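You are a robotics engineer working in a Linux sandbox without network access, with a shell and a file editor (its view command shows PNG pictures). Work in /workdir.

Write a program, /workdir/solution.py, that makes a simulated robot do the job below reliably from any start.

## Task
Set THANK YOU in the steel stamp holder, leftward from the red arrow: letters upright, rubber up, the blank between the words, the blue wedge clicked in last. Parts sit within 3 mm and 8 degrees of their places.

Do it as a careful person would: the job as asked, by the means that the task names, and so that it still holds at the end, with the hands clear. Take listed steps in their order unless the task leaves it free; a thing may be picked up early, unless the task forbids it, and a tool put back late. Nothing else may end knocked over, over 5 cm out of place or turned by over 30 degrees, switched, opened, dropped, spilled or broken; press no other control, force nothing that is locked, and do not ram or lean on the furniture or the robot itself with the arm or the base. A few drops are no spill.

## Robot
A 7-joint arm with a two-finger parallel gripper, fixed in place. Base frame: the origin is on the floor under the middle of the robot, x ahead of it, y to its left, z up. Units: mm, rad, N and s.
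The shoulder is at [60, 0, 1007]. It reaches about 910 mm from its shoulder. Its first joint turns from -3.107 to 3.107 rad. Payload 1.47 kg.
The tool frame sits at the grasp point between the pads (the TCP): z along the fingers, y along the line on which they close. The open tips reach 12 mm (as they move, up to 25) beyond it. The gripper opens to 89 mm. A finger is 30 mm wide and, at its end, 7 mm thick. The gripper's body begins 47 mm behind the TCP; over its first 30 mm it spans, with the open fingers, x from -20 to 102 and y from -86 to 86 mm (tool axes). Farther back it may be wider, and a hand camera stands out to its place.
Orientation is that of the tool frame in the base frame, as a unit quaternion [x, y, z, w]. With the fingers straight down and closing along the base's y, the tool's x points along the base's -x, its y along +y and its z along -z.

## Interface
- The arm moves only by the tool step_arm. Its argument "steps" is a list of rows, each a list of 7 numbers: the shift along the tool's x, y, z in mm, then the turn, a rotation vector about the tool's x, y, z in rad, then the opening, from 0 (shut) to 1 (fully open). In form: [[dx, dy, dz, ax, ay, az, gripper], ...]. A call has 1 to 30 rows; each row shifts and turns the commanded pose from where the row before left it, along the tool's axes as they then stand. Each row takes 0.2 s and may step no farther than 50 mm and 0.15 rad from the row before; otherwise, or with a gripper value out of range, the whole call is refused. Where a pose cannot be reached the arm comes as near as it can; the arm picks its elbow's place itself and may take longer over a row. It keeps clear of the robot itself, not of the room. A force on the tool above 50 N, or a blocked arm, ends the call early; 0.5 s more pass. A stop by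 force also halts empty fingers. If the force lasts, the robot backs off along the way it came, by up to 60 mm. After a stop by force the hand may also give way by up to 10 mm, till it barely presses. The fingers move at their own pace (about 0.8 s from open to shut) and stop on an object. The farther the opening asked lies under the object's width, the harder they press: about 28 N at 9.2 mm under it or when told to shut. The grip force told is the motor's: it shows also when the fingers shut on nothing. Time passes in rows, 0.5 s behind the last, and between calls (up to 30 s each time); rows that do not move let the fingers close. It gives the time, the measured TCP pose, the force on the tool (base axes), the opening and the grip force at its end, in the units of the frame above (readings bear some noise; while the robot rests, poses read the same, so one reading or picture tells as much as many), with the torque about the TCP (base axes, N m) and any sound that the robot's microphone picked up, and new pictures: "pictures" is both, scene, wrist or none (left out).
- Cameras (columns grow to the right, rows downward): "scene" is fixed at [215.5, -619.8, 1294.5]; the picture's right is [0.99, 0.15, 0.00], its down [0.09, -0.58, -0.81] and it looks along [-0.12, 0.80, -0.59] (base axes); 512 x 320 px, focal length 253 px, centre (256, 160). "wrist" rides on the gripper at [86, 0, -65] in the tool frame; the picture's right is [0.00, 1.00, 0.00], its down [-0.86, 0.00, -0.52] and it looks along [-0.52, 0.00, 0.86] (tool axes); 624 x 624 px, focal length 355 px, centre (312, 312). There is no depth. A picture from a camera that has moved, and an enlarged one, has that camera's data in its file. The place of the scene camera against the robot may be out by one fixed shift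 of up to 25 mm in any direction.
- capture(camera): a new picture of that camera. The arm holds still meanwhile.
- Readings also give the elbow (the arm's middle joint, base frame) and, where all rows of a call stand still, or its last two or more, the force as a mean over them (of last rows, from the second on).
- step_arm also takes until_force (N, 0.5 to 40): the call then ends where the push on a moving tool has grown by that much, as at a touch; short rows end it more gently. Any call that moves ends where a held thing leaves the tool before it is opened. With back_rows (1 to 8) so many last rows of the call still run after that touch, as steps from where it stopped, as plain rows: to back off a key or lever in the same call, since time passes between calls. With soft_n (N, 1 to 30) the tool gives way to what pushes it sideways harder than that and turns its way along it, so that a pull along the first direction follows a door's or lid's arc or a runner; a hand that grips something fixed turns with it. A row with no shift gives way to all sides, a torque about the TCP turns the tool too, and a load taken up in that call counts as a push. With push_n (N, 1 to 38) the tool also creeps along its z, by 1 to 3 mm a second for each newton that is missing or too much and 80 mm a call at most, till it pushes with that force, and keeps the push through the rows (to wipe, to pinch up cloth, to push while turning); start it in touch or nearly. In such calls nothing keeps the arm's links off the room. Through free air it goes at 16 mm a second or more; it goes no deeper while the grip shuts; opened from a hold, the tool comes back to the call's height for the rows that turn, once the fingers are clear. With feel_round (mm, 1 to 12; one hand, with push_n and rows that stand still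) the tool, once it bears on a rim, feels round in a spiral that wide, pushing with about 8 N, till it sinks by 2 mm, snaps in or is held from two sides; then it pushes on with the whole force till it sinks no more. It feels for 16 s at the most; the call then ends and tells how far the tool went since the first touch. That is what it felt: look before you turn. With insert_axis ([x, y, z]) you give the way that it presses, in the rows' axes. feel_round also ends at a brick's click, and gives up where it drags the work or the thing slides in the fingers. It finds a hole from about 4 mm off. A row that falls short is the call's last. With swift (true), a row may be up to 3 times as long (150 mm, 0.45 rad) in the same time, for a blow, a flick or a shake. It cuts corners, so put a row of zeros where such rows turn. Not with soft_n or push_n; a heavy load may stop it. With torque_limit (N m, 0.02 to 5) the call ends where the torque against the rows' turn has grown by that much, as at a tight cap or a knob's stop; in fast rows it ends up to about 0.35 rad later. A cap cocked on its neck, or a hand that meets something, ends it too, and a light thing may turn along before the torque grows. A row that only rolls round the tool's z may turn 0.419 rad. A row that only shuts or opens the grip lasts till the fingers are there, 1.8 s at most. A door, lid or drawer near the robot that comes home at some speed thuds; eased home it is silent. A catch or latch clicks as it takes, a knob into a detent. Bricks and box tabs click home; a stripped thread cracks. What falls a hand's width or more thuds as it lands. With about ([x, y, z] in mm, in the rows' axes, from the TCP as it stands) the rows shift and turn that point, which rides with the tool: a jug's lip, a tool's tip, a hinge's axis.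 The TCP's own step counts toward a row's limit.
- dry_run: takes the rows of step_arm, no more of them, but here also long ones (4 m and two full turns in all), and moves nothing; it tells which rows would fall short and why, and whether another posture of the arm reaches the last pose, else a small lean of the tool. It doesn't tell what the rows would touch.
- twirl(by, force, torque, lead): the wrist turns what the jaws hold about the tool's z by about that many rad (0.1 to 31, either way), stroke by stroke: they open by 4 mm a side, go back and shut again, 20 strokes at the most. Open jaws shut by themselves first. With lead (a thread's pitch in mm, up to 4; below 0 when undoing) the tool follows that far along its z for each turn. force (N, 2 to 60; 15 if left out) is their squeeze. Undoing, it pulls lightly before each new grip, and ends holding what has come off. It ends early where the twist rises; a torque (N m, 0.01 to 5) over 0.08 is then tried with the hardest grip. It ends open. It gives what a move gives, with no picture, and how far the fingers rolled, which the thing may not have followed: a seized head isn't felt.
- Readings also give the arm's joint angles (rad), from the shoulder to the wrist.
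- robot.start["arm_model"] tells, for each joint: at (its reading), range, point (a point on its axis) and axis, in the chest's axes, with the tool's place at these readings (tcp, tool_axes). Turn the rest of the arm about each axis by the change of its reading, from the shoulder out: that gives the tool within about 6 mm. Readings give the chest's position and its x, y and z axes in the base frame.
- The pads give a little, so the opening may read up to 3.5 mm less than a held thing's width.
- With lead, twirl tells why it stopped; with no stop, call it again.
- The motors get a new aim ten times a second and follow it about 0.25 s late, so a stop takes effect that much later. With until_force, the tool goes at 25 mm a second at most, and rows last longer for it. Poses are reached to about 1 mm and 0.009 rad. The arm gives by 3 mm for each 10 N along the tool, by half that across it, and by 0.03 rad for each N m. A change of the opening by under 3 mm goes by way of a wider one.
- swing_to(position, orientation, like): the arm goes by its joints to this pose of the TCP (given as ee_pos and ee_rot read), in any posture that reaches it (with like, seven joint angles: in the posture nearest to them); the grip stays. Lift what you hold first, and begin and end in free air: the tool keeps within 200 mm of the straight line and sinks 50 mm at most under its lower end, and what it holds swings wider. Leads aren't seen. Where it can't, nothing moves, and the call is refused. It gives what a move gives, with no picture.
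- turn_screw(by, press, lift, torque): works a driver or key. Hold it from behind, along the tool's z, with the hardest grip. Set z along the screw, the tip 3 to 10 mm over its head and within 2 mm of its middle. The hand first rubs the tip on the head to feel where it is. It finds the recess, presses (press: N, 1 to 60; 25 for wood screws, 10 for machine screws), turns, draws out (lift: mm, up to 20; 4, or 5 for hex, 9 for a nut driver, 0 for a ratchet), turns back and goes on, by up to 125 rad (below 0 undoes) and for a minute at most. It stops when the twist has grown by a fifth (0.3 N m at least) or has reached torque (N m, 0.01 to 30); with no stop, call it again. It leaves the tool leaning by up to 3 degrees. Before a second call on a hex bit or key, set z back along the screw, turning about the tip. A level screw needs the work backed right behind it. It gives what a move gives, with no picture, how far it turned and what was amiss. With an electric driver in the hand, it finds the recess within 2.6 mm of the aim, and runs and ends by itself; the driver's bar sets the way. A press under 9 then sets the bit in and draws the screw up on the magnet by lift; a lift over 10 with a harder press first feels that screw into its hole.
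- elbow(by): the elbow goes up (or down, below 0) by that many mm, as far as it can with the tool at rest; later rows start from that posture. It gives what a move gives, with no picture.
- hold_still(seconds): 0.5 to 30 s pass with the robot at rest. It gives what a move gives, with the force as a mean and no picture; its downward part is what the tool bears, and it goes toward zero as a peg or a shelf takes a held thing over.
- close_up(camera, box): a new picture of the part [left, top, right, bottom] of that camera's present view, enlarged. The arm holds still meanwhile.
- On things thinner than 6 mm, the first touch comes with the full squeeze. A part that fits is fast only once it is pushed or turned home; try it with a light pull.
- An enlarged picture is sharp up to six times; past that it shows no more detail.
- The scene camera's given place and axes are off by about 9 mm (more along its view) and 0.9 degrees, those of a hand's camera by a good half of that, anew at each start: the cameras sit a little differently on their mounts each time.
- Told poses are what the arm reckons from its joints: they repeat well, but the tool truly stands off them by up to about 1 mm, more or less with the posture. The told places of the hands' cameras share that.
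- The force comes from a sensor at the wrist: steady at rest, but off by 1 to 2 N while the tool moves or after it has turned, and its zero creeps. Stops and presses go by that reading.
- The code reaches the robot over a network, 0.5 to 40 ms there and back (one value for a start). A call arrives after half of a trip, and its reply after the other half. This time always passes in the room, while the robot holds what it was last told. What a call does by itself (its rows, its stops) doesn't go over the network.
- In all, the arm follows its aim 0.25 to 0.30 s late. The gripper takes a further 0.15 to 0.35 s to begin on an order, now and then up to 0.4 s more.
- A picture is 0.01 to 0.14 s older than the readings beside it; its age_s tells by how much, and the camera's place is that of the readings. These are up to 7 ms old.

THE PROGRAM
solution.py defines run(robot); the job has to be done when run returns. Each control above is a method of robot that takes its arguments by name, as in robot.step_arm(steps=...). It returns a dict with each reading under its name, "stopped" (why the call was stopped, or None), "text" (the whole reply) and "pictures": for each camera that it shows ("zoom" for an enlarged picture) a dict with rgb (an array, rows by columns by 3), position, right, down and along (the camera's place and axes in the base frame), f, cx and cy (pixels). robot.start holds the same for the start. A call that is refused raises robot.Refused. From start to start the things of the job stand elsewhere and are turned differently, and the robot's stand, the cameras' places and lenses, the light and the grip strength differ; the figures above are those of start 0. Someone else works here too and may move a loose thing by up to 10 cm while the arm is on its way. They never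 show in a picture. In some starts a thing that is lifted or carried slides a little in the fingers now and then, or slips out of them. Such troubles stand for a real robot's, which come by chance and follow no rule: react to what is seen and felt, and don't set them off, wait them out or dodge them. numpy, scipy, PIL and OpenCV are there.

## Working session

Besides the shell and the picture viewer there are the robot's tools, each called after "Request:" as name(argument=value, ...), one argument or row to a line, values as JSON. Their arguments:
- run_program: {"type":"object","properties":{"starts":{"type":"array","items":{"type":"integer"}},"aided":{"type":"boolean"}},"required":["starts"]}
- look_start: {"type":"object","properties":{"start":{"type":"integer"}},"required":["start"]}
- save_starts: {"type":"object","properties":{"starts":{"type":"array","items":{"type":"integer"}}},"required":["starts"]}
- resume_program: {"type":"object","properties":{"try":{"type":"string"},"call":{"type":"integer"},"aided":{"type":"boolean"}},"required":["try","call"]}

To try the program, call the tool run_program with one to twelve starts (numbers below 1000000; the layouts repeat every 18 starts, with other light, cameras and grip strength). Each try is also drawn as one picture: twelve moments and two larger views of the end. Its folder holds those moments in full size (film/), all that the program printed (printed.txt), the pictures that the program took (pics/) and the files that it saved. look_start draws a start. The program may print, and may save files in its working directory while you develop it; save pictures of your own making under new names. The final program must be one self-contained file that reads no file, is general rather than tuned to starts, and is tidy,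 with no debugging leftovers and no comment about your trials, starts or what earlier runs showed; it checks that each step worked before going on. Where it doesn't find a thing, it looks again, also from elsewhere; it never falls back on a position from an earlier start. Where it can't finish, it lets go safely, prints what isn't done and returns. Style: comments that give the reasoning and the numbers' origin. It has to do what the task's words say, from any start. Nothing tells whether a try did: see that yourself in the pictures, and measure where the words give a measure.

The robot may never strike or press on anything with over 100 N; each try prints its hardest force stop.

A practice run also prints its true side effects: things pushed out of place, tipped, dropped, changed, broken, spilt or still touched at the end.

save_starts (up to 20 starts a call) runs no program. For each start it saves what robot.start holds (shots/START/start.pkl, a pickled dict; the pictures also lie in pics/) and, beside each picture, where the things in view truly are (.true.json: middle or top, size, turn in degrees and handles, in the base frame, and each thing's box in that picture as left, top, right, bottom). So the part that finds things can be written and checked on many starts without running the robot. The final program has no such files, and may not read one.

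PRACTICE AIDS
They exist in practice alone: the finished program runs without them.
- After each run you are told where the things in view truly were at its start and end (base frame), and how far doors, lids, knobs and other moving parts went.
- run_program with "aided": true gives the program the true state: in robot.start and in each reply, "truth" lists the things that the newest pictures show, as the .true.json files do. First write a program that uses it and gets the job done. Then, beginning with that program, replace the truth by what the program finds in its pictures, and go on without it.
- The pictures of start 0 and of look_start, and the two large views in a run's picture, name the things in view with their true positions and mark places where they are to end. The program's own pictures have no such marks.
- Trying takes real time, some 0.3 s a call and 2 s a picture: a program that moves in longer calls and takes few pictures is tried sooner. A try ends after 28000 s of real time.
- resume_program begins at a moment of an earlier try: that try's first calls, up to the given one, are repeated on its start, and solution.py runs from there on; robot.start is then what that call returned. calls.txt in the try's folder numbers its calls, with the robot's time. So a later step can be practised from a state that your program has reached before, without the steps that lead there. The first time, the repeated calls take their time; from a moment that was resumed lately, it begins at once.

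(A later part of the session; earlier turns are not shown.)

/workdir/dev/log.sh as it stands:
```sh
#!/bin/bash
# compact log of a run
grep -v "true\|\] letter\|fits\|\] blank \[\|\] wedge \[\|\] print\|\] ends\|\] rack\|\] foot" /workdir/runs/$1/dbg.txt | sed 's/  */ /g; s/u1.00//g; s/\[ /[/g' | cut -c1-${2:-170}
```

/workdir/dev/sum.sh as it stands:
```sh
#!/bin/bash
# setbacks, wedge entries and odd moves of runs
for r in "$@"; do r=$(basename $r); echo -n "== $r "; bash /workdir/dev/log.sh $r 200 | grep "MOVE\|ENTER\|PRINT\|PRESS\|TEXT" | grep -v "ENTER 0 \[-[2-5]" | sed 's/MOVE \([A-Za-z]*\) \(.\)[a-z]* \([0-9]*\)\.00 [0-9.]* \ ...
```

Request:
run_program(
  starts=[34,31,32,33,35],
  aided=true,
)

```text
start 34: the program ran to its end; ended at 1300 s after 595 calls; force stops 1, the hardest at 50 N; side effects: none; picture: runs/034_start34/film.png
truly, at the start (base frame, mm): letter t block middle [720.0, -3.0, 777.0], turned 120.0 degrees; letter h block middle [666.0, 199.0, 785.0], turned -45.0 degrees; letter a block middle [430.0, 200.0, 777.0], turned -26.0 degrees; letter n block middle [475.0, 110.0, 777.0], turned -177.0 degrees; letter k block middle [656.0, 121.0, 786.0], turned -135.0 degrees; blank stamp block middle [533.0, 75.0, 776.0], turned 100.0 degrees; letter y block middle [410.0, 291.0, 777.0], turned 54.0 degrees; letter o block middle [645.0, -29.0, 777.0], turned 143.0 degrees; letter u block middle [554.0, 300.0, 777.0], turned -168.0 degrees; blue wedge middle [782.0, 31.0, 778.0], turned 4.0 degrees
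truly, at the end (base frame, mm): letter t block middle [513.0, 329.0, 783.0], turned -45.0 degrees; letter h block middle [500.0, 342.0, 783.0], turned -45.0 degrees; letter a block middle [487.0, 354.0, 783.0], turned -45.0 degrees; letter n block middle [475.0, 367.0, 783.0], turned 135.0 degrees; letter k block middle [462.0, 380.0, 783.0], turned -45.0 degrees; blank stamp block middle [449.0, 392.0, 782.0], turned -45.0 degrees; letter y block middle [437.0, 405.0, 783.0], turned -45.0 degrees; letter o block middle [424.0, 418.0, 783.0], turned -45.0 degrees; letter u block middle [411.0, 431.0, 783.0], turned -45.0 degrees; blue wedge middle [398.0, 443.0, 784.0], turned -45.0 degrees; steel stamp holder middle [453.0, 382.0, 769.0], turned -45.0 degrees; letter f block middle [514.0, 179.0, 785.0], turned -45.0 degrees; letter stamp rack middle [625.0, 156.0, 767.0], turned -45.0 degrees; grey craft mat middle [707.0, 495.0, 761.0], turned -45.0 degrees
truly, parts that move: inner tile bottom flap turns from 180 (shut) to 0 (open) degrees: 12.1 at the start, 12.1 to 12.1 on the way, 12.1 at the end; inner tile left flap turns from 180 (shut) to 0 (open) degrees: 16.1 at the start, 16.1 to 16.1 on the way, 16.1 at the end; outer tile bottom flap turns from 180 (shut) to 0 (open) degrees: 10.1 at the start, 10.1 to 10.1 on the way, 10.1 at the end
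Looking again: H sits too badly in the hand to go into the slot.
Looking again: K was jammed in the rack.
THANK YOU is set and the wedge has clicked in.

start 31: the program ran to its end; ended at 641 s after 413 calls; force stops 0; side effects: none; picture: runs/034_start31/film.png
truly, at the start (base frame, mm): letter t block middle [535.0, 232.0, 777.0], turned 67.0 degrees; letter h block middle [217.0, 410.0, 777.0], turned -133.0 degrees; letter a block middle [201.0, 525.0, 777.0], turned 68.0 degrees; letter n block middle [435.0, 170.0, 777.0], turned -69.0 degrees; letter k block middle [493.0, 186.0, 777.0], turned 151.0 degrees; blank stamp block middle [350.0, 251.0, 776.0], turned 10.0 degrees; letter y block middle [318.0, 301.0, 769.0], turned 27.0 degrees; letter o block middle [391.0, 211.0, 777.0], turned -132.0 degrees; letter u block middle [581.0, 251.0, 777.0], turned -126.0 degrees; blue wedge middle [478.0, 300.0, 786.0], turned -45.0 degrees; letter f block middle [298.0, 392.0, 785.0], turned -45.0 degrees; letter e block middle [410.0, 368.0, 785.0], turned -45.0 degrees; letter stamp rack middle [410.0, 368.0, 767.0], turned -45.0 degrees; letter l block middle [420.0, 446.0, 785.0], turned -45.0 degrees; steel stamp holder middle [240.0, 594.0, 769.0], turned -45.0 degrees; printed box card middle [575.0, 476.0, 762.0], turned -63.0 degrees
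truly, at the end (base frame, mm): letter t block middle [300.0, 541.0, 783.0], turned -45.0 degrees; letter h block middle [288.0, 554.0, 783.0], turned -45.0 degrees; letter a block middle [275.0, 566.0, 783.0], turned -45.0 degrees; letter n block middle [262.0, 579.0, 783.0], turned 135.0 degrees; letter k block middle [250.0, 592.0, 783.0], turned -45.0 degrees; blank stamp block middle [237.0, 605.0, 782.0], turned -45.0 degrees; letter y block middle [224.0, 617.0, 783.0], turned -45.0 degrees; letter o block middle [212.0, 630.0, 783.0], turned -45.0 degrees; letter u block middle [199.0, 643.0, 783.0], turned -45.0 degrees; blue wedge middle [186.0, 656.0, 784.0], turned 134.0 degrees; steel stamp holder middle [240.0, 594.0, 769.0], turned -45.0 degrees; letter f block middle [298.0, 392.0, 785.0], turned -45.0 degrees; letter l block middle [420.0, 446.0, 785.0], turned -45.0 degrees; letter e block middle [410.0, 368.0, 785.0], turned -45.0 degrees; letter stamp rack middle [410.0, 368.0, 767.0], turned -45.0 degrees; inner tile bottom flap middle [420.0, 715.0, 763.0], turned to 12.1 degrees (shut 180.0, open 0.0)
truly, parts that move: inner tile bottom flap turns from 180 (shut) to 0 (open) degrees: 12.1 at the start, 12.1 to 12.1 on the way, 12.1 at the end; inner tile left flap turns from 180 (shut) to 0 (open) degrees: 16.1 at the start, 16.1 to 16.1 on the way, 16.1 at the end; inner tile right flap turns from 180 (shut) to 0 (open) degrees: 28.1 at the start, 28.1 to 28.1 on the way, 28.1 at the end
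THANK YOU is set and the wedge has clicked in.

start 32: the program ran to its end; ended at 608 s after 384 calls; force stops 0; side effects: none; picture: runs/034_start32/film.png
truly, at the start (base frame, mm): letter t block middle [246.0, 334.0, 777.0], turned -170.0 degrees; letter h block middle [700.0, 121.0, 777.0], turned 128.0 degrees; letter a block middle [476.0, 354.0, 777.0], turned 108.0 degrees; letter n block middle [382.0, 174.0, 777.0], turned 21.0 degrees; letter k block middle [594.0, 201.0, 785.0], turned -45.0 degrees; blank stamp block middle [600.0, 18.0, 776.0], turned -54.0 degrees; letter y block middle [332.0, 245.0, 777.0], turned -100.0 degrees; letter o block middle [490.0, 35.0, 777.0], turned 107.0 degrees; letter u block middle [550.0, 157.0, 785.0], turned -45.0 degrees; blue wedge middle [635.0, 95.0, 778.0], turned -52.0 degrees; steel stamp holder middle [346.0, 417.0, 769.0], turned -45.0 degrees; letter f block middle [404.0, 215.0, 785.0], turned -45.0 degrees
truly, at the end (base frame, mm): letter t block middle [407.0, 364.0, 783.0], turned -45.0 degrees; letter h block middle [394.0, 377.0, 783.0], turned -45.0 degrees; letter a block middle [381.0, 389.0, 783.0], turned -45.0 degrees; letter n block middle [368.0, 402.0, 783.0], turned -45.0 degrees; letter k block middle [356.0, 415.0, 783.0], turned -45.0 degrees; blank stamp block middle [343.0, 428.0, 782.0], turned 135.0 degrees; letter y block middle [330.0, 440.0, 783.0], turned -45.0 degrees; letter o block middle [318.0, 453.0, 783.0], turned 135.0 degrees; letter u block middle [305.0, 466.0, 783.0], turned -45.0 degrees; blue wedge middle [292.0, 479.0, 784.0], turned 135.0 degrees; steel stamp holder middle [346.0, 417.0, 769.0], turned -45.0 degrees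; letter f block middle [404.0, 215.0, 785.0], turned -45.0 degrees; letter l block middle [526.0, 269.0, 785.0], turned -45.0 degrees; letter e block middle [516.0, 191.0, 785.0], turned -45.0 degrees; letter stamp rack middle [516.0, 191.0, 767.0], turned -45.0 degrees; paper triangle middle [627.0, 438.0, 762.0], its own corners [[618.0, 435.0, 762.0], [633.0, 426.0, 762.0], [633.0, 426.0, 762.0], [629.0, 452.0, 762.0]], 100% lying open
truly, parts that move: inner tile bottom flap turns from 180 (shut) to 0 (open) degrees: 12.1 at the start, 12.1 to 12.1 on the way, 12.1 at the end; inner tile left flap turns from 180 (shut) to 0 (open) degrees: 16.1 at the start, 16.1 to 16.1 on the way, 16.1 at the end; outer tile bottom flap turns from 180 (shut) to 0 (open) degrees: 10.1 at the start, 10.1 to 10.1 on the way, 10.1 at the end
THANK YOU is set and the wedge has clicked in.

start 33: the program ran to its end; ended at 600 s after 382 calls; force stops 0; side effects: none; picture: runs/034_start33/film.png
truly, at the start (base frame, mm): letter t block middle [465.0, 143.0, 777.0], turned -162.0 degrees; letter h block middle [693.0, 96.0, 777.0], turned 0.0 degrees; letter a block middle [508.0, 393.0, 777.0], turned 147.0 degrees; letter n block middle [598.0, 61.0, 777.0], turned -68.0 degrees; letter k block middle [711.0, 137.0, 777.0], turned -131.0 degrees; blank stamp block middle [528.0, 76.0, 776.0], turned -64.0 degrees; letter y block middle [358.0, 303.0, 777.0], turned 83.0 degrees; letter o block middle [527.0, 338.0, 785.0], turned -45.0 degrees; letter u block middle [505.0, 115.0, 777.0], turned -9.0 degrees; blue wedge middle [389.0, 332.0, 778.0], turned 140.0 degrees; letter e block middle [551.0, 226.0, 785.0], turned -45.0 degrees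; letter stamp rack middle [551.0, 226.0, 767.0], turned -45.0 degrees; letter f block middle [440.0, 250.0, 785.0], turned -45.0 degrees; letter l block middle [561.0, 304.0, 785.0], turned -45.0 degrees
truly, at the end (base frame, mm): letter t block middle [442.0, 399.0, 783.0], turned -45.0 degrees; letter h block middle [429.0, 412.0, 783.0], turned -45.0 degrees; letter a block middle [417.0, 425.0, 783.0], turned -45.0 degrees; letter n block middle [404.0, 438.0, 783.0], turned 135.0 degrees; letter k block middle [391.0, 450.0, 783.0], turned -45.0 degrees; blank stamp block middle [378.0, 463.0, 782.0], turned 135.0 degrees; letter y block middle [365.0, 476.0, 783.0], turned -45.0 degrees; letter o block middle [352.0, 489.0, 783.0], turned -45.0 degrees; letter u block middle [340.0, 502.0, 783.0], turned -45.0 degrees; blue wedge middle [327.0, 514.0, 784.0], turned -45.0 degrees; steel stamp holder middle [382.0, 453.0, 769.0], turned -45.0 degrees; letter f block middle [440.0, 250.0, 785.0], turned -45.0 degrees; letter l block middle [561.0, 304.0, 785.0], turned -45.0 degrees; letter e block middle [551.0, 226.0, 785.0], turned -45.0 degrees; letter stamp rack middle [551.0, 226.0, 767.0], turned -45.0 degrees; grey craft mat middle [636.0, 566.0, 761.0], turned -45.0 degrees
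truly, parts that move: inner tile bottom flap turns from 180 (shut) to 0 (open) degrees: 12.1 at the start, 12.1 to 12.1 on the way, 12.1 at the end; inner tile left flap turns from 180 (shut) to 0 (open) degrees: 16.1 at the start, 16.1 to 16.1 on the way, 16.1 at the end
THANK YOU is set and the wedge has clicked in.

start 35: the program ran to its end; ended at 729 s after 479 calls; force stops 0; side effects: none; picture: runs/034_start35/film.png
truly, at the start (base frame, mm): letter t block middle [350.0, 97.0, 777.0], turned 180.0 degrees; letter h block middle [741.0, 12.0, 777.0], turned -53.0 degrees; letter a block middle [681.0, 28.0, 777.0], turned 136.0 degrees; letter n block middle [472.0, 76.0, 785.0], turned -45.0 degrees; letter k block middle [616.0, -17.0, 777.0], turned -38.0 degrees; blank stamp block middle [482.0, 154.0, 784.0], turned -45.0 degrees; letter y block middle [345.0, 260.0, 777.0], turned -60.0 degrees; letter o block middle [492.0, 232.0, 785.0], turned -45.0 degrees; letter u block middle [485.0, -21.0, 777.0], turned -177.0 degrees; blue wedge middle [584.0, 52.0, 786.0], turned -45.0 degrees; letter l block middle [526.0, 198.0, 785.0], turned -45.0 degrees; steel stamp holder middle [346.0, 346.0, 769.0], turned -45.0 degrees; letter f block middle [404.0, 144.0, 785.0], turned -45.0 degrees; letter e block middle [516.0, 120.0, 785.0], turned -45.0 degrees; inner tile bottom flap middle [526.0, 467.0, 763.0], turned to 12.1 degrees (shut 180.0, open 0.0); letter stamp rack middle [516.0, 120.0, 767.0], turned -45.0 degrees
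truly, at the end (base frame, mm): letter t block middle [407.0, 293.0, 783.0], turned -45.0 degrees; letter h block middle [394.0, 306.0, 783.0], turned 135.0 degrees; letter a block middle [381.0, 319.0, 783.0], turned -45.0 degrees; letter n block middle [369.0, 332.0, 783.0], turned 135.0 degrees; letter k block middle [356.0, 344.0, 783.0], turned -45.0 degrees; blank stamp block middle [343.0, 357.0, 782.0], turned 135.0 degrees; letter y block middle [330.0, 369.0, 783.0], turned -45.0 degrees; letter o block middle [317.0, 382.0, 783.0], turned -45.0 degrees; letter u block middle [304.0, 395.0, 783.0], turned -45.0 degrees; blue wedge middle [292.0, 408.0, 784.0], turned 135.0 degrees; steel stamp holder middle [346.0, 346.0, 769.0], turned -45.0 degrees; letter f block middle [404.0, 144.0, 785.0], turned -45.0 degrees; letter l block middle [526.0, 198.0, 785.0], turned -45.0 degrees; letter e block middle [516.0, 120.0, 785.0], turned -45.0 degrees; letter stamp rack middle [516.0, 120.0, 767.0], turned -45.0 degrees; bread tile middle [552.0, 492.0, 762.0], turned -46.0 degrees
truly, parts that move: inner tile bottom flap turns from 180 (shut) to 0 (open) degrees: 12.1 at the start, 12.1 to 12.1 on the way, 12.1 at the end; inner tile left flap turns from 180 (shut) to 0 (open) degrees: 16.1 at the start, 16.1 to 16.1 on the way, 16.1 at the end; outer tile bottom flap turns from 180 (shut) to 0 (open) degrees: 10.1 at the start, 10.1 to 10.1 on the way, 10.1 at the end; outer tile left flap turns from 180 (shut) to 0 (open) degrees: 9.1 at the start, 9.1 to 9.1 on the way, 9.1 at the end; outer tile right flap turns from 180 (shut) to 0 (open) degrees: 14.1 at the start, 14.1 to 14.1 on the way, 14.1 at the end
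Looking again: a move fell short (stopped in row 22: the held thing left the tool; the commanded pose is now the measured one).
Looking again: a move fell short (stopped in row 12: the held thing left the tool; the commanded pose is now the measured one).
THANK YOU is set and the wedge has clicked in.
```

```bash
cd /workdir; bash dev/sum.sh runs/034* | cut -c1-700
```

```text
== 034_start31 |T |H |A |N |K |blank |block F22p0 |block F22p62 |Y |O |U |wedge E 0 [0.6 0.3 11.9] 1 snap E -0.5 [0.6 -1.0 0.3] 1 PRESS 10 [0.5 0.4 -10.6] 0.1 -0.5 0.9 THANK YOU is set and the wedge has clicked i 
== 034_start32 |T |H |A |N |K |blank |Y |O |U |wedge E 0 [0.5 -0.4 12.2] 1 snap E -0.5 [0.0 0.4 0.5] 1 PRESS 10 [0.1 0.6 -11.2] 0.2 -0.5 0.7 THANK YOU is set and the wedge has clicked i 
== 034_start33 |T |H |A |N |K |blank |Y |O |U |wedge snap E 0 [0.1 0.3 0.7] 1 PRESS 10 [0.6 0.1 -11.6] 0.0 0.1 0.8 THANK YOU is set and the wedge has clicked i 
== 034_start34 |T |H !!: H sits too badly in the hand  |H |A |N |K !!: K was jammed in the rack. |K |blank |Y |O |U |wedge snap E 0 [0.8 -0.1 0.2] -1 PRESS 10 [-0.4 0.0 -10.7] 0.1 -0.4 0.7 THANK YOU is set and the wedge has clicked i 
== 034_start35 |T |H |A |N !!: a move fell short (stopped in |N |K |blank |Y |O |U !!: a move fell short (stopped in |U |wedge snap E 0 [1.2 0.1 -0.8] 1 PRESS 10 [-0.2 0.0 -12.0] 0.1 -0.4 0.9 THANK YOU is set and the wedge has clicked i 
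```

```bash
cd /workdir && grep "PRY\|PRINT\|STOP\|letter k\|MOVE\|HAND  K\|HAND  H\|ROOM\|WEIGH\|stamp rack\|DOWN\|TEXT" runs/034_start34/dbg.txt | cut -c1-150 | awk -F'[][]' '$2>60 && $2<440' | grep -v "true letter k" | head -90
```

```text
[81] MOVE T True 22.00 34.00 0.00 [-9.  -0.  25.2] [514.57 327.99 781.85]
[92] ROOM [7.3]
[109] MOVE H True 22.00 34.00 0.00 [ 9.   0.  25.2] [501.61 340.23 781.85]
[117] WEIGH 10 -0.40 [-0.25 -0.17  9.33] 22.10
[119] WEIGH 20 -0.20 [-0.05 -0.27 20.13] 22.10
[121] WEIGH 30 0.10 [-0.05 -0.07 30.03] 22.10
[123] WEIGH 40 -0.70 [ 0.25 -0.17 40.23] 22.10
[128] HAND  H[426.3 377.  844.7]y-45u1.00 [-1.72 -0.44  2.5 ] 1.64 22.10
[128] ROOM [-0.]
[128] PRINT Looking again: H sits too badly in the hand to go into the slot.
[132] HAND  H[237.1 464.4 837.4]y-60u1.00 [ 0.1  -0.06  0.27] -0.05 22.10
[134] DOWN [ 0.56  0.47 -0.75]
[167] MOVE H True 22.00 34.00 0.00 [ 9.   0.  25.2] [501.45 340.1  781.85]
[178] HAND  H[426.4 375.  847.4]y-46u1.00 [-0.36 -0.34  0.47] 1.72 22.10
[178] ROOM [1.29]
[195] MOVE A True 22.00 34.00 0.00 [ 9.   0.  25.2] [489.01 353.   781.85]
[206] ROOM [1.81]
[223] MOVE N True 22.00 34.00 0.00 [ 9.  -0.  25.2] [476.6  365.68 781.85]
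[234] ROOM [0.63]
[251] MOVE K True 22.00 34.00 0.00 [-9.   0.  25.2] [463.8  378.33 781.85]
[257]    true letter stamp rack 623.00 155.00 767.00 -45.00 0
[258]    true letter stamp rack 623.00 155.00 776.00 -45.00 1
[260]    true letter stamp rack 623.00 154.00 767.00 -45.00 0
[269]    true letter stamp rack 623.00 155.00 767.00 -45.00 0
[270]    true letter stamp rack 624.00 155.00 767.00 -45.00 0
[274] PRY 5 [0.31 0.16 0.16 0.16 0.17] 2.98 None 18.00 25.30
[279] PRY 10 [0.03 0.13 0.15 0.22 0.13] 4.53 None 18.00 24.90
[284] PRY 15 [0.22 0.19 0.08 0.26 0.17] 6.06 None 18.00 24.90
[289] PRY 20 [0.12 0.17 0.19 0.17 0.16] 7.56 None 18.00 24.70
[294] PRY 25 [0.17 0.16 0.1  0.17 0.12] 9.01 None 18.00 25.30
[299] PRY 30 [0.18 0.13 0.21 0.11 0.11] 10.44 None 18.00 24.70
[304] PRY 35 [0.07 0.09 0.15 0.09 0.15] 11.94 None 18.00 24.70
[309] PRY 40 [0.22 0.16 0.14 0.18 0.17] 13.44 None 18.00 25.10
[314] PRY 45 [0.2  0.14 0.11 0.13 0.22] 15.31 None 18.00 24.90
[319] PRY 50 [0.18 0.19 0.19 0.14 0.18] 16.34 None 18.00 24.50
[323]    true letter stamp rack 623.00 155.00 770.00 -45.00 1
[325]    true letter stamp rack 623.00 155.00 767.00 -45.00 0
[330]    true letter stamp rack 624.00 156.00 767.00 -45.00 0
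[331]    true letter stamp rack 625.00 156.00 767.00 -45.00 0
[335] PRY 5 [0.41 0.27 0.21 0.22 0.19] 3.30 None 18.00 25.00
[340] PRY 10 [0.27 0.37 0.27 0.29 0.36] 4.68 None 18.00 24.90
[345] PRY 15 [0.26 0.34 0.25 0.33 0.34] 6.24 None 18.00 24.60
[350] PRY 20 [0.4  0.4  0.37 0.37 0.32] 7.52 None 18.00 24.70
[355] PRY 25 [0.32 0.24 0.37 0.38 0.28] 9.08 None 18.00 24.90
[360] STOP step_arm stopped in row 18: the force on the tool passed its limit at 50 N (the readings are from after the stop); the commanded pose is no
[360]    true letter stamp rack 624.00 157.00 767.00 -45.00 0
[360] PRY 30 [0.33 0.25 0.41 0.34 0.01] 10.51 stopped in row 18: the force on the tool passed its limit at 50 N (the readings are from after the stop)
[361]    true letter stamp rack 625.00 156.00 767.00 -45.00 0
[365] WEIGH 10 0.40 [-1.  -0.7  6.2] 18.00
[367] WEIGH 20 -0.10 [ 0.3 -0.2 19.4] 18.00
[369] WEIGH 30 -0.20 [ 0.4 -0.4 29.8] 18.00
[371] WEIGH 40 0.30 [-0.3  0.2 39.6] 18.00
[371] PRINT Looking again: K was jammed in the rack.
[375] HAND  K[298.2 383.9 835.4]y-150u1.00 [ 0.91 -0.68  1.54] -2.89 18.00
[377] DOWN [ 1.26 -0.26 -0.37]
[418] MOVE K True 22.00 34.00 0.00 [-9.  -0.  25.2] [463.98 377.92 781.85]
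[429] HAND  K[487.5 313.5 848.3]y-45u1.00 [-0.22  0.3   0.47] -0.09 22.10
[429] ROOM [2.27]
```

```bash
cd /workdir && grep "letter k\|STOP" runs/034_start34/dbg.txt | cut -c1-330 | awk -F'[][]' '$2>250 && $2<372'; sed -n 358,366p runs/034_start34/calls.txt
```

```text
[257]    true letter k block 657.00 121.00 786.00 -135.00 0
[258]    true letter k block 657.00 121.00 796.00 -135.00 1
[260]    true letter k block 657.00 120.00 787.00 -135.00 0
[261]    true letter k block 657.00 120.00 786.00 -135.00 0
[269]    true letter k block 657.00 121.00 786.00 -135.00 0
[270]    true letter k block 658.00 121.00 786.00 -135.00 0
[281]    true letter k block 658.00 121.00 787.00 -135.00 0
[306]    true letter k block 658.00 121.00 788.00 -135.00 0
[318]    true letter k block 658.00 122.00 788.00 -135.00 0
[323]    true letter k block 656.00 121.00 792.00 -135.00 1
[324]    true letter k block 657.00 122.00 792.00 -135.00 1
[325]    true letter k block 657.00 121.00 788.00 -135.00 0
[330]    true letter k block 658.00 122.00 788.00 -135.00 0
[331]    true letter k block 659.00 122.00 788.00 -135.00 0
[340]    true letter k block 659.00 122.00 789.00 -135.00 0
[360] STOP step_arm stopped in row 18: the force on the tool passed its limit at 50 N (the readings are from after the stop); the commanded pose is now the measured one
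[360]    true letter k block 658.00 123.00 790.00 -135.00 5
[361]    true letter k block 659.00 123.00 790.00 -135.00 5
[362]    true letter k block 660.00 123.00 790.00 -135.00 6
[363]    true letter k block 659.00 123.00 790.00 -135.00 6
[364]    true letter k block 658.00 123.00 797.00 -135.00 6
[366]    true letter k block 660.00 123.00 810.00 -135.00 6
[368]    true letter k block 659.00 123.00 820.00 -135.00 6
[370]    true letter k block 659.00 123.00 830.00 -135.00 6
358 911.7 s step_arm
359 918.2 s step_arm
360 922.1 s step_arm
361 928.7 s step_arm
362 935.2 s step_arm
363 941.8 s step_arm
364 943.1 s step_arm
365 944.4 s step_arm
366 945.9 s step_arm
```

Request:
run_program(
  starts=[44,36,37,38,39,40,41,42,43,45],
  aided=true,
)

```text
start 44: the program ran to its end; ended at 1573 s after 703 calls; force stops 0; side effects: none; picture: runs/035_start44/film.png
truly, at the start (base frame, mm): letter t block middle [528.0, 222.0, 769.0], turned 140.0 degrees; letter h block middle [447.0, 236.0, 777.0], turned 99.0 degrees; letter a block middle [601.0, 3.0, 777.0], turned 98.0 degrees; letter n block middle [750.0, -19.0, 777.0], turned 140.0 degrees; letter k block middle [499.0, 182.0, 777.0], turned 119.0 degrees; blank stamp block middle [753.0, -89.0, 776.0], turned -59.0 degrees; letter y block middle [733.0, 128.0, 786.0], turned 45.0 degrees; letter o block middle [633.0, 232.0, 785.0], turned -45.0 degrees; letter u block middle [541.0, 32.0, 777.0], turned 99.0 degrees; blue wedge middle [842.0, 45.0, 778.0], turned 103.0 degrees; letter f block middle [546.0, 144.0, 785.0], turned -45.0 degrees; letter e block middle [658.0, 120.0, 785.0], turned -45.0 degrees; letter stamp rack middle [658.0, 120.0, 767.0], turned -45.0 degrees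; letter l block middle [667.0, 198.0, 785.0], turned -45.0 degrees; steel stamp holder middle [488.0, 347.0, 769.0], turned -45.0 degrees
truly, at the end (base frame, mm): letter t block middle [548.0, 293.0, 783.0], turned -45.0 degrees; letter h block middle [535.0, 306.0, 783.0], turned 135.0 degrees; letter a block middle [523.0, 319.0, 783.0], turned -45.0 degrees; letter n block middle [510.0, 332.0, 783.0], turned 135.0 degrees; letter k block middle [497.0, 344.0, 783.0], turned -45.0 degrees; blank stamp block middle [484.0, 357.0, 782.0], turned 135.0 degrees; letter y block middle [472.0, 370.0, 783.0], turned -45.0 degrees; letter o block middle [459.0, 383.0, 783.0], turned 135.0 degrees; letter u block middle [446.0, 395.0, 783.0], turned -45.0 degrees; blue wedge middle [433.0, 408.0, 784.0], turned -45.0 degrees; steel stamp holder middle [488.0, 347.0, 769.0], turned -45.0 degrees; letter f block middle [546.0, 147.0, 785.0], turned -46.0 degrees; inner tile bottom flap middle [667.0, 467.0, 763.0], turned to 12.1 degrees (shut 180.0, open 0.0); letter e block middle [658.0, 121.0, 785.0], turned -46.0 degrees; inner tile left flap middle [669.0, 517.0, 763.0], turned to 16.1 degrees (shut 180.0, open 0.0); outer tile bottom flap middle [608.0, 587.0, 763.0], turned to 10.1 degrees (shut 180.0, open 0.0)
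truly, parts that move: inner tile bottom flap turns from 180 (shut) to 0 (open) degrees: 12.1 at the start, 12.1 to 12.1 on the way, 12.1 at the end; inner tile left flap turns from 180 (shut) to 0 (open) degrees: 16.1 at the start, 16.1 to 16.1 on the way, 16.1 at the end; outer tile bottom flap turns from 180 (shut) to 0 (open) degrees: 10.1 at the start, 10.1 to 10.1 on the way, 10.1 at the end; outer tile right flap turns from 180 (shut) to 0 (open) degrees: 14.1 at the start, 14.1 to 14.1 on the way, 14.1 at the end
Looking again: N is not where it was.
Looking again: K sits too badly in the hand to go into the slot.
Looking again: Y was jammed in the rack.
THANK YOU is set and the wedge has clicked in.

start 36: the program ran to its end; ended at 637 s after 395 calls; force stops 0; side effects: none; picture: runs/035_start36/film.png
truly, at the start (base frame, mm): letter t block middle [514.0, 37.0, 777.0], turned 134.0 degrees; letter h block middle [594.0, -20.0, 777.0], turned -66.0 degrees; letter a block middle [452.0, 71.0, 777.0], turned 176.0 degrees; letter n block middle [581.0, 33.0, 777.0], turned 76.0 degrees; letter k block middle [599.0, 238.0, 785.0], turned -45.0 degrees; blank stamp block middle [282.0, 323.0, 776.0], turned 116.0 degrees; letter y block middle [310.0, 240.0, 777.0], turned 154.0 degrees; letter o block middle [497.0, 340.0, 785.0], turned -45.0 degrees; letter u block middle [417.0, 121.0, 777.0], turned -79.0 degrees; blue wedge middle [640.0, 59.0, 778.0], turned -167.0 degrees; letter f block middle [410.0, 252.0, 785.0], turned -45.0 degrees; letter e block middle [521.0, 228.0, 785.0], turned -45.0 degrees; letter l block middle [531.0, 306.0, 785.0], turned -45.0 degrees; letter stamp rack middle [521.0, 228.0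, 767.0], turned -45.0 degrees; steel stamp holder middle [346.0, 417.0, 769.0], turned -45.0 degrees; printed box card middle [681.0, 299.0, 762.0], turned -63.0 degrees
truly, at the end (base frame, mm): letter t block middle [407.0, 364.0, 783.0], turned -45.0 degrees; letter h block middle [394.0, 377.0, 783.0], turned -45.0 degrees; letter a block middle [382.0, 390.0, 783.0], turned -45.0 degrees; letter n block middle [369.0, 402.0, 783.0], turned -45.0 degrees; letter k block middle [356.0, 415.0, 783.0], turned -45.0 degrees; blank stamp block middle [343.0, 428.0, 782.0], turned -45.0 degrees; letter y block middle [330.0, 441.0, 783.0], turned -45.0 degrees; letter o block middle [318.0, 453.0, 783.0], turned -45.0 degrees; letter u block middle [305.0, 466.0, 783.0], turned -45.0 degrees; blue wedge middle [292.0, 479.0, 784.0], turned -45.0 degrees; steel stamp holder middle [347.0, 417.0, 769.0], turned -45.0 degrees; letter f block middle [410.0, 252.0, 785.0], turned -45.0 degrees; letter l block middle [531.0, 306.0, 785.0], turned -45.0 degrees; letter stamp rack middle [521.0, 228.0, 767.0], turned -45.0 degrees; inner tile bottom flap middle [526.0, 538.0, 763.0], turned to 12.1 degrees (shut 180.0, open 0.0); inner tile left flap middle [527.0, 588.0, 763.0], turned to 16.1 degrees (shut 180.0, open 0.0)
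truly, parts that move: inner tile bottom flap turns from 180 (shut) to 0 (open) degrees: 12.1 at the start, 12.1 to 12.1 on the way, 12.1 at the end; inner tile left flap turns from 180 (shut) to 0 (open) degrees: 16.1 at the start, 16.1 to 16.1 on the way, 16.1 at the end; outer tile bottom flap turns from 180 (shut) to 0 (open) degrees: 10.1 at the start, 10.1 to 10.1 on the way, 10.1 at the end
THANK YOU is set and the wedge has clicked in.

start 37: the program ran to its end; ended at 589 s after 379 calls; force stops 0; side effects: none; picture: runs/035_start37/film.png
truly, at the start (base frame, mm): letter t block middle [617.0, 101.0, 777.0], turned 126.0 degrees; letter h block middle [346.0, 349.0, 777.0], turned -21.0 degrees; letter a block middle [506.0, 155.0, 777.0], turned 67.0 degrees; letter n block middle [464.0, 203.0, 777.0], turned -132.0 degrees; letter k block middle [450.0, 249.0, 777.0], turned 90.0 degrees; blank stamp block middle [553.0, 296.0, 784.0], turned -45.0 degrees; letter y block middle [562.0, 109.0, 777.0], turned -144.0 degrees; letter o block middle [521.0, 397.0, 777.0], turned -50.0 degrees; letter u block middle [727.0, 203.0, 777.0], turned -65.0 degrees; blue wedge middle [712.0, 115.0, 778.0], turned -151.0 degrees; letter f block middle [475.0, 286.0, 785.0], turned -45.0 degrees; steel stamp holder middle [417.0, 488.0, 769.0], turned -45.0 degrees; letter e block middle [587.0, 262.0, 785.0], turned -45.0 degrees; letter l block middle [597.0, 340.0, 785.0], turned -45.0 degrees; letter stamp rack middle [587.0, 262.0, 767.0], turned -45.0 degrees
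truly, at the end (base frame, mm): letter t block middle [477.0, 435.0, 783.0], turned -45.0 degrees; letter h block middle [465.0, 448.0, 783.0], turned -45.0 degrees; letter a block middle [452.0, 460.0, 783.0], turned -45.0 degrees; letter n block middle [439.0, 473.0, 783.0], turned 135.0 degrees; letter k block middle [426.0, 486.0, 783.0], turned -45.0 degrees; blank stamp block middle [414.0, 499.0, 782.0], turned -45.0 degrees; letter y block middle [401.0, 511.0, 783.0], turned -45.0 degrees; letter o block middle [388.0, 524.0, 783.0], turned -45.0 degrees; letter u block middle [376.0, 537.0, 783.0], turned -45.0 degrees; blue wedge middle [363.0, 550.0, 784.0], turned -45.0 degrees; steel stamp holder middle [417.0, 488.0, 769.0], turned -45.0 degrees; letter f block middle [475.0, 286.0, 785.0], turned -45.0 degrees; letter l block middle [597.0, 340.0, 785.0], turned -45.0 degrees; letter e block middle [587.0, 262.0, 785.0], turned -45.0 degrees; letter stamp rack middle [587.0, 262.0, 767.0], turned -45.0 degrees; inner tile bottom flap middle [596.0, 609.0, 763.0], turned to 12.1 degrees (shut 180.0, open 0.0)
truly, parts that move: inner tile bottom flap turns from 180 (shut) to 0 (open) degrees: 12.1 at the start, 12.1 to 12.1 on the way, 12.1 at the end; inner tile left flap turns from 180 (shut) to 0 (open) degrees: 16.1 at the start, 16.1 to 16.1 on the way, 16.1 at the end; outer tile bottom flap turns from 180 (shut) to 0 (open) degrees: 10.1 at the start, 10.1 to 10.1 on the way, 10.1 at the end; outer tile right flap turns from 180 (shut) to 0 (open) degrees: 14.1 at the start, 14.1 to 14.1 on the way, 14.1 at the end
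THANK YOU is set and the wedge has clicked in.

start 38: the program ran to its end; ended at 614 s after 394 calls; force stops 0; side effects: none; picture: runs/035_start38/film.png
truly, at the start (base frame, mm): letter t block middle [757.0, 35.0, 777.0], turned 81.0 degrees; letter h block middle [367.0, 193.0, 777.0], turned 141.0 degrees; letter a block middle [518.0, 37.0, 777.0], turned -126.0 degrees; letter n block middle [460.0, 211.0, 777.0], turned -91.0 degrees; letter k block middle [536.0, 1.0, 777.0], turned -49.0 degrees; blank stamp block middle [553.0, 154.0, 784.0], turned -45.0 degrees; letter y block middle [588.0, -43.0, 777.0], turned 152.0 degrees; letter o block middle [315.0, 267.0, 777.0], turned 42.0 degrees; letter u block middle [684.0, -62.0, 777.0], turned -109.0 degrees; blue wedge middle [655.0, 53.0, 786.0], turned -45.0 degrees; letter f block middle [475.0, 144.0, 785.0], turned -45.0 degrees; letter e block middle [587.0, 120.0, 785.0], turned -45.0 degrees; letter stamp rack middle [587.0, 120.0, 767.0], turned -45.0 degrees; letter l block middle [597.0, 198.0, 785.0], turned -45.0 degrees
truly, at the end (base frame, mm): letter t block middle [477.0, 293.0, 783.0], turned -45.0 degrees; letter h block middle [464.0, 306.0, 783.0], turned -45.0 degrees; letter a block middle [452.0, 319.0, 783.0], turned -45.0 degrees; letter n block middle [439.0, 331.0, 783.0], turned -45.0 degrees; letter k block middle [426.0, 344.0, 783.0], turned -45.0 degrees; blank stamp block middle [414.0, 357.0, 782.0], turned 135.0 degrees; letter y block middle [401.0, 369.0, 783.0], turned -45.0 degrees; letter o block middle [388.0, 382.0, 783.0], turned 135.0 degrees; letter u block middle [375.0, 395.0, 783.0], turned -45.0 degrees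; blue wedge middle [362.0, 408.0, 784.0], turned 135.0 degrees; steel stamp holder middle [417.0, 346.0, 769.0], turned -45.0 degrees; letter f block middle [475.0, 144.0, 785.0], turned -45.0 degrees; letter l block middle [597.0, 198.0, 785.0], turned -45.0 degrees; letter e block middle [587.0, 120.0, 785.0], turned -45.0 degrees; letter stamp rack middle [587.0, 120.0, 767.0], turned -45.0 degrees; bread tile middle [622.0, 493.0, 762.0], turned -46.0 degrees
truly, parts that move: inner tile bottom flap turns from 180 (shut) to 0 (open) degrees: 12.1 at the start, 12.1 to 12.1 on the way, 12.1 at the end; inner tile left flap turns from 180 (shut) to 0 (open) degrees: 16.1 at the start, 16.1 to 16.1 on the way, 16.1 at the end; outer tile bottom flap turns from 180 (shut) to 0 (open) degrees: 10.1 at the start, 10.1 to 10.1 on the way, 10.1 at the end
THANK YOU is set and the wedge has clicked in.

start 39: the program ran to its end; ended at 733 s after 487 calls; force stops 0; side effects: none; picture: runs/035_start39/film.png
truly, at the start (base frame, mm): letter t block middle [651.0, -6.0, 777.0], turned 112.0 degrees; letter h block middle [526.0, 77.0, 769.0], turned 143.0 degrees; letter a block middle [550.0, 53.0, 777.0], turned 107.0 degrees; letter n block middle [480.0, 129.0, 777.0], turned -112.0 degrees; letter k block middle [763.0, 43.0, 777.0], turned 112.0 degrees; blank stamp block middle [805.0, 81.0, 776.0], turned 10.0 degrees; letter y block middle [468.0, 279.0, 777.0], turned -87.0 degrees; letter o block middle [829.0, 38.0, 777.0], turned -74.0 degrees; letter u block middle [401.0, 319.0, 777.0], turned -98.0 degrees; blue wedge middle [690.0, 88.0, 786.0], turned -45.0 degrees; steel stamp holder middle [452.0, 382.0, 769.0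], turned -45.0 degrees
truly, at the end (base frame, mm): letter t block middle [513.0, 329.0, 783.0], turned -45.0 degrees; letter h block middle [500.0, 341.0, 783.0], turned 135.0 degrees; letter a block middle [487.0, 354.0, 783.0], turned -45.0 degrees; letter n block middle [475.0, 367.0, 783.0], turned 135.0 degrees; letter k block middle [462.0, 380.0, 783.0], turned -45.0 degrees; blank stamp block middle [449.0, 393.0, 782.0], turned 135.0 degrees; letter y block middle [436.0, 405.0, 783.0], turned -45.0 degrees; letter o block middle [423.0, 418.0, 783.0], turned 135.0 degrees; letter u block middle [410.0, 431.0, 783.0], turned -45.0 degrees; blue wedge middle [398.0, 443.0, 784.0], turned 135.0 degrees; steel stamp holder middle [452.0, 382.0, 769.0], turned -45.0 degrees; letter f block middle [510.0, 180.0, 785.0], turned -45.0 degrees; letter l block middle [632.0, 234.0, 785.0], turned -45.0 degrees; letter e block middle [622.0, 156.0, 785.0], turned -45.0 degrees; letter stamp rack middle [622.0, 156.0, 767.0], turned -45.0 degrees; bread tile middle [657.0, 528.0, 762.0], turned -46.0 degrees
truly, parts that move: inner tile bottom flap turns from 180 (shut) to 0 (open) degrees: 12.1 at the start, 12.1 to 12.1 on the way, 12.1 at the end; inner tile left flap turns from 180 (shut) to 0 (open) degrees: 16.1 at the start, 16.1 to 16.1 on the way, 16.1 at the end; outer tile bottom flap turns from 180 (shut) to 0 (open) degrees: 10.1 at the start, 10.1 to 10.1 on the way, 10.1 at the end
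Looking again: a move fell short (stopped in row 20: the held thing left the tool; the commanded pose is now the measured one).
Looking again: a move fell short (stopped in row 3: the held thing left the tool; the commanded pose is now the measured one).
THANK YOU is set and the wedge has clicked in.

start 40: the program ran to its end; ended at 963 s after 659 calls; force stops 0; side effects: none; picture: runs/035_start40/film.png
truly, at the start (base frame, mm): letter t block middle [844.0, 11.0, 777.0], turned -36.0 degrees; letter a block middle [748.0, -117.0, 777.0], turned -148.0 degrees; letter n block middle [675.0, -44.0, 777.0], turned 127.0 degrees; letter k block middle [554.0, 44.0, 777.0], turned 38.0 degrees; blank stamp block middle [794.0, -75.0, 776.0], turned 91.0 degrees; letter y block middle [637.0, -21.0, 777.0], turned 165.0 degrees; letter o block middle [540.0, 201.0, 777.0], turned 170.0 degrees; letter u block middle [727.0, 51.0, 785.0], turned -45.0 degrees; blue wedge middle [761.0, 17.0, 786.0], turned -45.0 degrees; letter f block middle [581.0, 109.0, 785.0], turned -45.0 degrees
truly, at the end (base frame, mm): letter t block middle [582.0, 256.0, 783.0], turned -46.0 degrees; letter h block middle [569.0, 269.0, 783.0], turned 134.0 degrees; letter a block middle [557.0, 282.0, 783.0], turned -46.0 degrees; letter n block middle [544.0, 295.0, 783.0], turned -46.0 degrees; letter k block middle [532.0, 308.0, 783.0], turned -46.0 degrees; blank stamp block middle [519.0, 321.0, 782.0], turned -46.0 degrees; letter y block middle [506.0, 334.0, 783.0], turned -46.0 degrees; letter o block middle [494.0, 347.0, 783.0], turned 134.0 degrees; letter u block middle [481.0, 360.0, 783.0], turned -46.0 degrees; blue wedge middle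 [469.0, 372.0, 784.0], turned -46.0 degrees; steel stamp holder middle [522.0, 310.0, 769.0], turned -46.0 degrees; letter f block middle [581.0, 109.0, 785.0], turned -45.0 degrees; letter l block middle [703.0, 163.0, 785.0], turned -45.0 degrees; bread tile middle [728.0, 457.0, 762.0], turned -46.0 degrees; letter stamp rack middle [693.0, 85.0, 767.0], turned -45.0 degrees; bread tile middle [671.0, 574.0, 762.0], turned -51.0 degrees
truly, parts that move: inner tile bottom flap turns from 180 (shut) to 0 (open) degrees: 12.1 at the start, 12.1 to 12.1 on the way, 12.1 at the end; inner tile left flap turns from 180 (shut) to 0 (open) degrees: 16.1 at the start, 16.1 to 16.1 on the way, 16.1 at the end; outer tile bottom flap turns from 180 (shut) to 0 (open) degrees: 10.1 at the start, 10.1 to 10.1 on the way, 10.1 at the end; outer tile left flap turns from 180 (shut) to 0 (open) degrees: 9.1 at the start, 9.1 to 9.1 on the way, 9.1 at the end; outer tile right flap turns from 180 (shut) to 0 (open) degrees: 14.1 at the start, 14.1 to 14.1 on the way, 14.1 at the end; outer tile top flap turns from 180 (shut) to 0 (open) degrees: 30.1 at the start, 30.1 to 30.1 on the way, 30.1 at the end; inner tile right flap turns from 180 (shut) to 0 (open) degrees: 28.1 at the start, 28.1 to 28.1 on the way, 28.1 at the end; inner tile top flap turns from 180 (shut) to 0 (open) degrees: 34 at the start, 34 to 34 on the way, 34 at the end
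Looking again: T is not where it was.
Looking again: H sits too badly in the hand to go into the slot.
Looking again: K sits too badly in the hand to go into the slot.
THANK YOU is set and the wedge has clicked in.

start 41: the program ran to its end; ended at 622 s after 392 calls; force stops 0; side effects: none; picture: runs/035_start41/film.png
truly, at the start (base frame, mm): letter t block middle [522.0, 86.0, 777.0], turned 4.0 degrees; letter h block middle [674.0, 223.0, 785.0], turned -46.0 degrees; letter a block middle [725.0, -6.0, 777.0], turned -118.0 degrees; letter n block middle [603.0, 22.0, 777.0], turned 109.0 degrees; letter k block middle [744.0, 58.0, 777.0], turned 35.0 degrees; blank stamp block middle [364.0, 257.0, 776.0], turned 54.0 degrees; letter y block middle [552.0, 171.0, 785.0], turned -46.0 degrees; letter o block middle [425.0, 249.0, 777.0], turned -63.0 degrees; letter u block middle [460.0, 150.0, 777.0], turned 79.0 degrees; blue wedge middle [696.0, 111.0, 786.0], turned -46.0 degrees; steel stamp holder middle [452.0, 382.0, 769.0], turned -45.0 degrees; letter f block middle [518.0, 206.0, 785.0], turned -46.0 degrees
truly, at the end (base frame, mm): letter t block middle [511.0, 327.0, 783.0], turned -46.0 degrees; letter h block middle [499.0, 340.0, 783.0], turned 134.0 degrees; letter a block middle [486.0, 353.0, 783.0], turned -46.0 degrees; letter n block middle [474.0, 366.0, 783.0], turned -46.0 degrees; letter k block middle [461.0, 379.0, 783.0], turned -46.0 degrees; blank stamp block middle [448.0, 392.0, 782.0], turned 134.0 degrees; letter y block middle [436.0, 405.0, 783.0], turned -46.0 degrees; letter o block middle [423.0, 417.0, 783.0], turned -46.0 degrees; letter u block middle [411.0, 430.0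, 783.0], turned -46.0 degrees; blue wedge middle [398.0, 443.0, 784.0], turned 134.0 degrees; steel stamp holder middle [452.0, 381.0, 769.0], turned -46.0 degrees; letter f block middle [518.0, 206.0, 785.0], turned -46.0 degrees; letter l block middle [641.0, 258.0, 785.0], turned -46.0 degrees; letter e block middle [629.0, 180.0, 785.0], turned -46.0 degrees; letter stamp rack middle [629.0, 180.0, 767.0], turned -46.0 degrees; bread tile middle [657.0, 528.0, 762.0], turned -46.0 degrees
truly, parts that move: inner tile bottom flap turns from 180 (shut) to 0 (open) degrees: 12.1 at the start, 12.1 to 12.1 on the way, 12.1 at the end; inner tile left flap turns from 180 (shut) to 0 (open) degrees: 16.1 at the start, 16.1 to 16.1 on the way, 16.1 at the end; outer tile bottom flap turns from 180 (shut) to 0 (open) degrees: 10.1 at the start, 10.1 to 10.1 on the way, 10.1 at the end
THANK YOU is set and the wedge has clicked in.

start 42: the program ran to its end; ended at 686 s after 429 calls; force stops 0; side effects: none; picture: runs/035_start42/film.png
truly, at the start (base frame, mm): letter t block middle [468.0, 251.0, 777.0], turned -119.0 degrees; letter h block middle [472.0, 197.0, 777.0], turned -57.0 degrees; letter a block middle [498.0, 300.0, 777.0], turned -165.0 degrees; letter n block middle [803.0, 93.0, 777.0], turned -38.0 degrees; letter k block middle [776.0, 58.0, 777.0], turned -132.0 degrees; blank stamp block middle [581.0, 85.0, 776.0], turned 48.0 degrees; letter y block middle [658.0, 13.0, 777.0], turned 36.0 degrees; letter o block middle [407.0, 331.0, 777.0], turned 150.0 degrees; letter u block middle [693.0, -16.0, 777.0], turned 12.0 degrees; blue wedge middle [816.0, 128.0, 767.0], turned 35.0 degrees
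truly, at the end (base frame, mm): letter t block middle [548.0, 364.0, 783.0], turned -45.0 degrees; letter h block middle [535.0, 377.0, 783.0], turned -45.0 degrees; letter a block middle [523.0, 390.0, 783.0], turned -45.0 degrees; letter n block middle [510.0, 402.0, 783.0], turned -45.0 degrees; letter k block middle [497.0, 415.0, 783.0], turned -45.0 degrees; blank stamp block middle [484.0, 428.0, 782.0], turned -45.0 degrees; letter y block middle [472.0, 441.0, 783.0], turned -45.0 degrees; letter o block middle [459.0, 453.0, 783.0], turned -45.0 degrees; letter u block middle [446.0, 466.0, 783.0], turned -45.0 degrees; blue wedge middle [433.0, 479.0, 784.0], turned 135.0 degrees; steel stamp holder middle [488.0, 417.0, 769.0], turned -45.0 degrees; letter f block middle [546.0, 215.0, 785.0], turned -45.0 degrees; letter l block middle [667.0, 269.0, 785.0], turned -45.0 degrees; letter e block middle [658.0, 191.0, 785.0], turned -45.0 degrees; letter stamp rack middle [658.0, 191.0, 767.0], turned -45.0 degrees; bread tile middle [693.0, 563.0, 762.0], turned -46.0 degrees
truly, parts that move: inner tile bottom flap turns from 180 (shut) to 0 (open) degrees: 12.1 at the start, 12.1 to 12.1 on the way, 12.1 at the end; inner tile left flap turns from 180 (shut) to 0 (open) degrees: 16.1 at the start, 16.1 to 16.1 on the way, 16.1 at the end; outer tile bottom flap turns from 180 (shut) to 0 (open) degrees: 10.1 at the start, 10.1 to 10.1 on the way, 10.1 at the end
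THANK YOU is set and the wedge has clicked in.

start 43: the program ran to its end; ended at 628 s after 391 calls; force stops 0; side effects: none; picture: runs/035_start43/film.png
truly, at the start (base frame, mm): letter t block middle [432.0, 239.0, 777.0], turned -157.0 degrees; letter h block middle [528.0, 281.0, 769.0], turned 129.0 degrees; letter a block middle [471.0, 69.0, 777.0], turned 23.0 degrees; letter n block middle [543.0, 77.0, 785.0], turned -45.0 degrees; letter k block middle [590.0, -55.0, 777.0], turned 92.0 degrees; blank stamp block middle [504.0, 37.0, 776.0], turned -42.0 degrees; letter y block middle [650.0, -69.0, 777.0], turned 129.0 degrees; letter o block middle [535.0, -10.0, 777.0], turned -29.0 degrees; letter u block middle [735.0, 42.0, 777.0], turned -159.0 degrees; blue wedge middle [720.0, -40.0, 778.0], turned 79.0 degrees; letter f block middle [475.0, 144.0, 785.0], turned -45.0 degrees; letter e block middle [587.0, 120.0, 785.0], turned -45.0 degrees; letter stamp rack middle [587.0, 120.0, 767.0], turned -45.0 degrees; letter l block middle [597.0, 198.0, 785.0], turned -45.0 degrees; printed box card middle [752.0, 229.0, 762.0], turned -63.0 degrees; steel stamp holder middle [417.0, 347.0, 769.0], turned -45.0 degrees
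truly, at the end (base frame, mm): letter t block middle [477.0, 294.0, 783.0], turned -45.0 degrees; letter h block middle [464.0, 306.0, 783.0], turned -45.0 degrees; letter a block middle [452.0, 319.0, 783.0], turned -45.0 degrees; letter n block middle [439.0, 332.0, 783.0], turned 135.0 degrees; letter k block middle [427.0, 344.0, 783.0], turned -45.0 degrees; blank stamp block middle [414.0, 357.0, 782.0], turned -45.0 degrees; letter y block middle [401.0, 370.0, 783.0], turned -45.0 degrees; letter o block middle [388.0, 383.0, 783.0], turned 135.0 degrees; letter u block middle [375.0, 395.0, 783.0], turned -45.0 degrees; blue wedge middle [363.0, 408.0, 784.0], turned -45.0 degrees; steel stamp holder middle [417.0, 347.0, 769.0], turned -45.0 degrees; letter f block middle [475.0, 144.0, 785.0], turned -45.0 degrees; letter l block middle [597.0, 198.0, 785.0], turned -45.0 degrees; letter e block middle [587.0, 120.0, 785.0], turned -45.0 degrees; letter stamp rack middle [587.0, 120.0, 767.0], turned -45.0 degrees; bread tile middle [622.0, 493.0, 762.0], turned -46.0 degrees
truly, parts that move: inner tile bottom flap turns from 180 (shut) to 0 (open) degrees: 12.1 at the start, 12.1 to 12.1 on the way, 12.1 at the end; inner tile left flap turns from 180 (shut) to 0 (open) degrees: 16.1 at the start, 16.1 to 16.1 on the way, 16.1 at the end; outer tile bottom flap turns from 180 (shut) to 0 (open) degrees: 10.1 at the start, 10.1 to 10.1 on the way, 10.1 at the end
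THANK YOU is set and the wedge has clicked in.

start 45: the program ran to its end; ended at 647 s after 397 calls; force stops 0; side effects: none; picture: runs/035_start45/film.png
truly, at the start (base frame, mm): letter t block middle [440.0, 234.0, 777.0], turned -57.0 degrees; letter h block middle [525.0, 146.0, 777.0], turned 67.0 degrees; letter a block middle [564.0, 110.0, 777.0], turned 93.0 degrees; letter n block middle [656.0, 24.0, 777.0], turned -45.0 degrees; letter k block middle [772.0, 177.0, 777.0], turned 70.0 degrees; blank stamp block middle [588.0, 260.0, 784.0], turned -45.0 degrees; letter y block middle [428.0, 380.0, 777.0], turned 49.0 degrees; letter o block middle [437.0, 321.0, 777.0], turned -39.0 degrees; letter u block middle [378.0, 299.0, 777.0], turned 87.0 degrees; blue wedge middle [761.0, 110.0, 778.0], turned -134.0 degrees; letter f block middle [510.0, 251.0, 785.0], turned -45.0 degrees; letter e block middle [622.0, 227.0, 785.0], turned -45.0 degrees; steel stamp holder middle [452.0, 453.0, 769.0], turned -45.0 degrees; letter l block middle [632.0, 304.0, 785.0], turned -45.0 degrees; letter stamp rack middle [622.0, 227.0, 767.0], turned -45.0 degrees
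truly, at the end (base frame, mm): letter t block middle [513.0, 400.0, 783.0], turned -45.0 degrees; letter h block middle [500.0, 413.0, 783.0], turned 135.0 degrees; letter a block middle [487.0, 425.0, 783.0], turned -45.0 degrees; letter n block middle [474.0, 438.0, 783.0], turned 135.0 degrees; letter k block middle [462.0, 451.0, 783.0], turned -45.0 degrees; blank stamp block middle [449.0, 463.0, 782.0], turned 135.0 degrees; letter y block middle [436.0, 476.0, 783.0], turned -45.0 degrees; letter o block middle [423.0, 489.0, 783.0], turned -45.0 degrees; letter u block middle [410.0, 501.0, 783.0], turned -45.0 degrees; blue wedge middle [398.0, 514.0, 784.0], turned 135.0 degrees; steel stamp holder middle [452.0, 453.0, 769.0], turned -45.0 degrees; letter f block middle [510.0, 251.0, 785.0], turned -45.0 degrees; letter e block middle [622.0, 227.0, 785.0], turned -45.0 degrees; letter stamp rack middle [622.0, 227.0, 767.0], turned -45.0 degrees; bread tile middle [657.0, 599.0, 762.0], turned -46.0 degrees; grey craft mat middle [707.0, 566.0, 761.0], turned -45.0 degrees
truly, parts that move: inner tile bottom flap turns from 180 (shut) to 0 (open) degrees: 12.1 at the start, 12.1 to 12.1 on the way, 12.1 at the end; inner tile left flap turns from 180 (shut) to 0 (open) degrees: 16.1 at the start, 16.1 to 16.1 on the way, 16.1 at the end; outer tile bottom flap turns from 180 (shut) to 0 (open) degrees: 10.1 at the start, 10.1 to 10.1 on the way, 10.1 at the end
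Looking again: T is not where it was.
THANK YOU is set and the wedge has clicked in.
```

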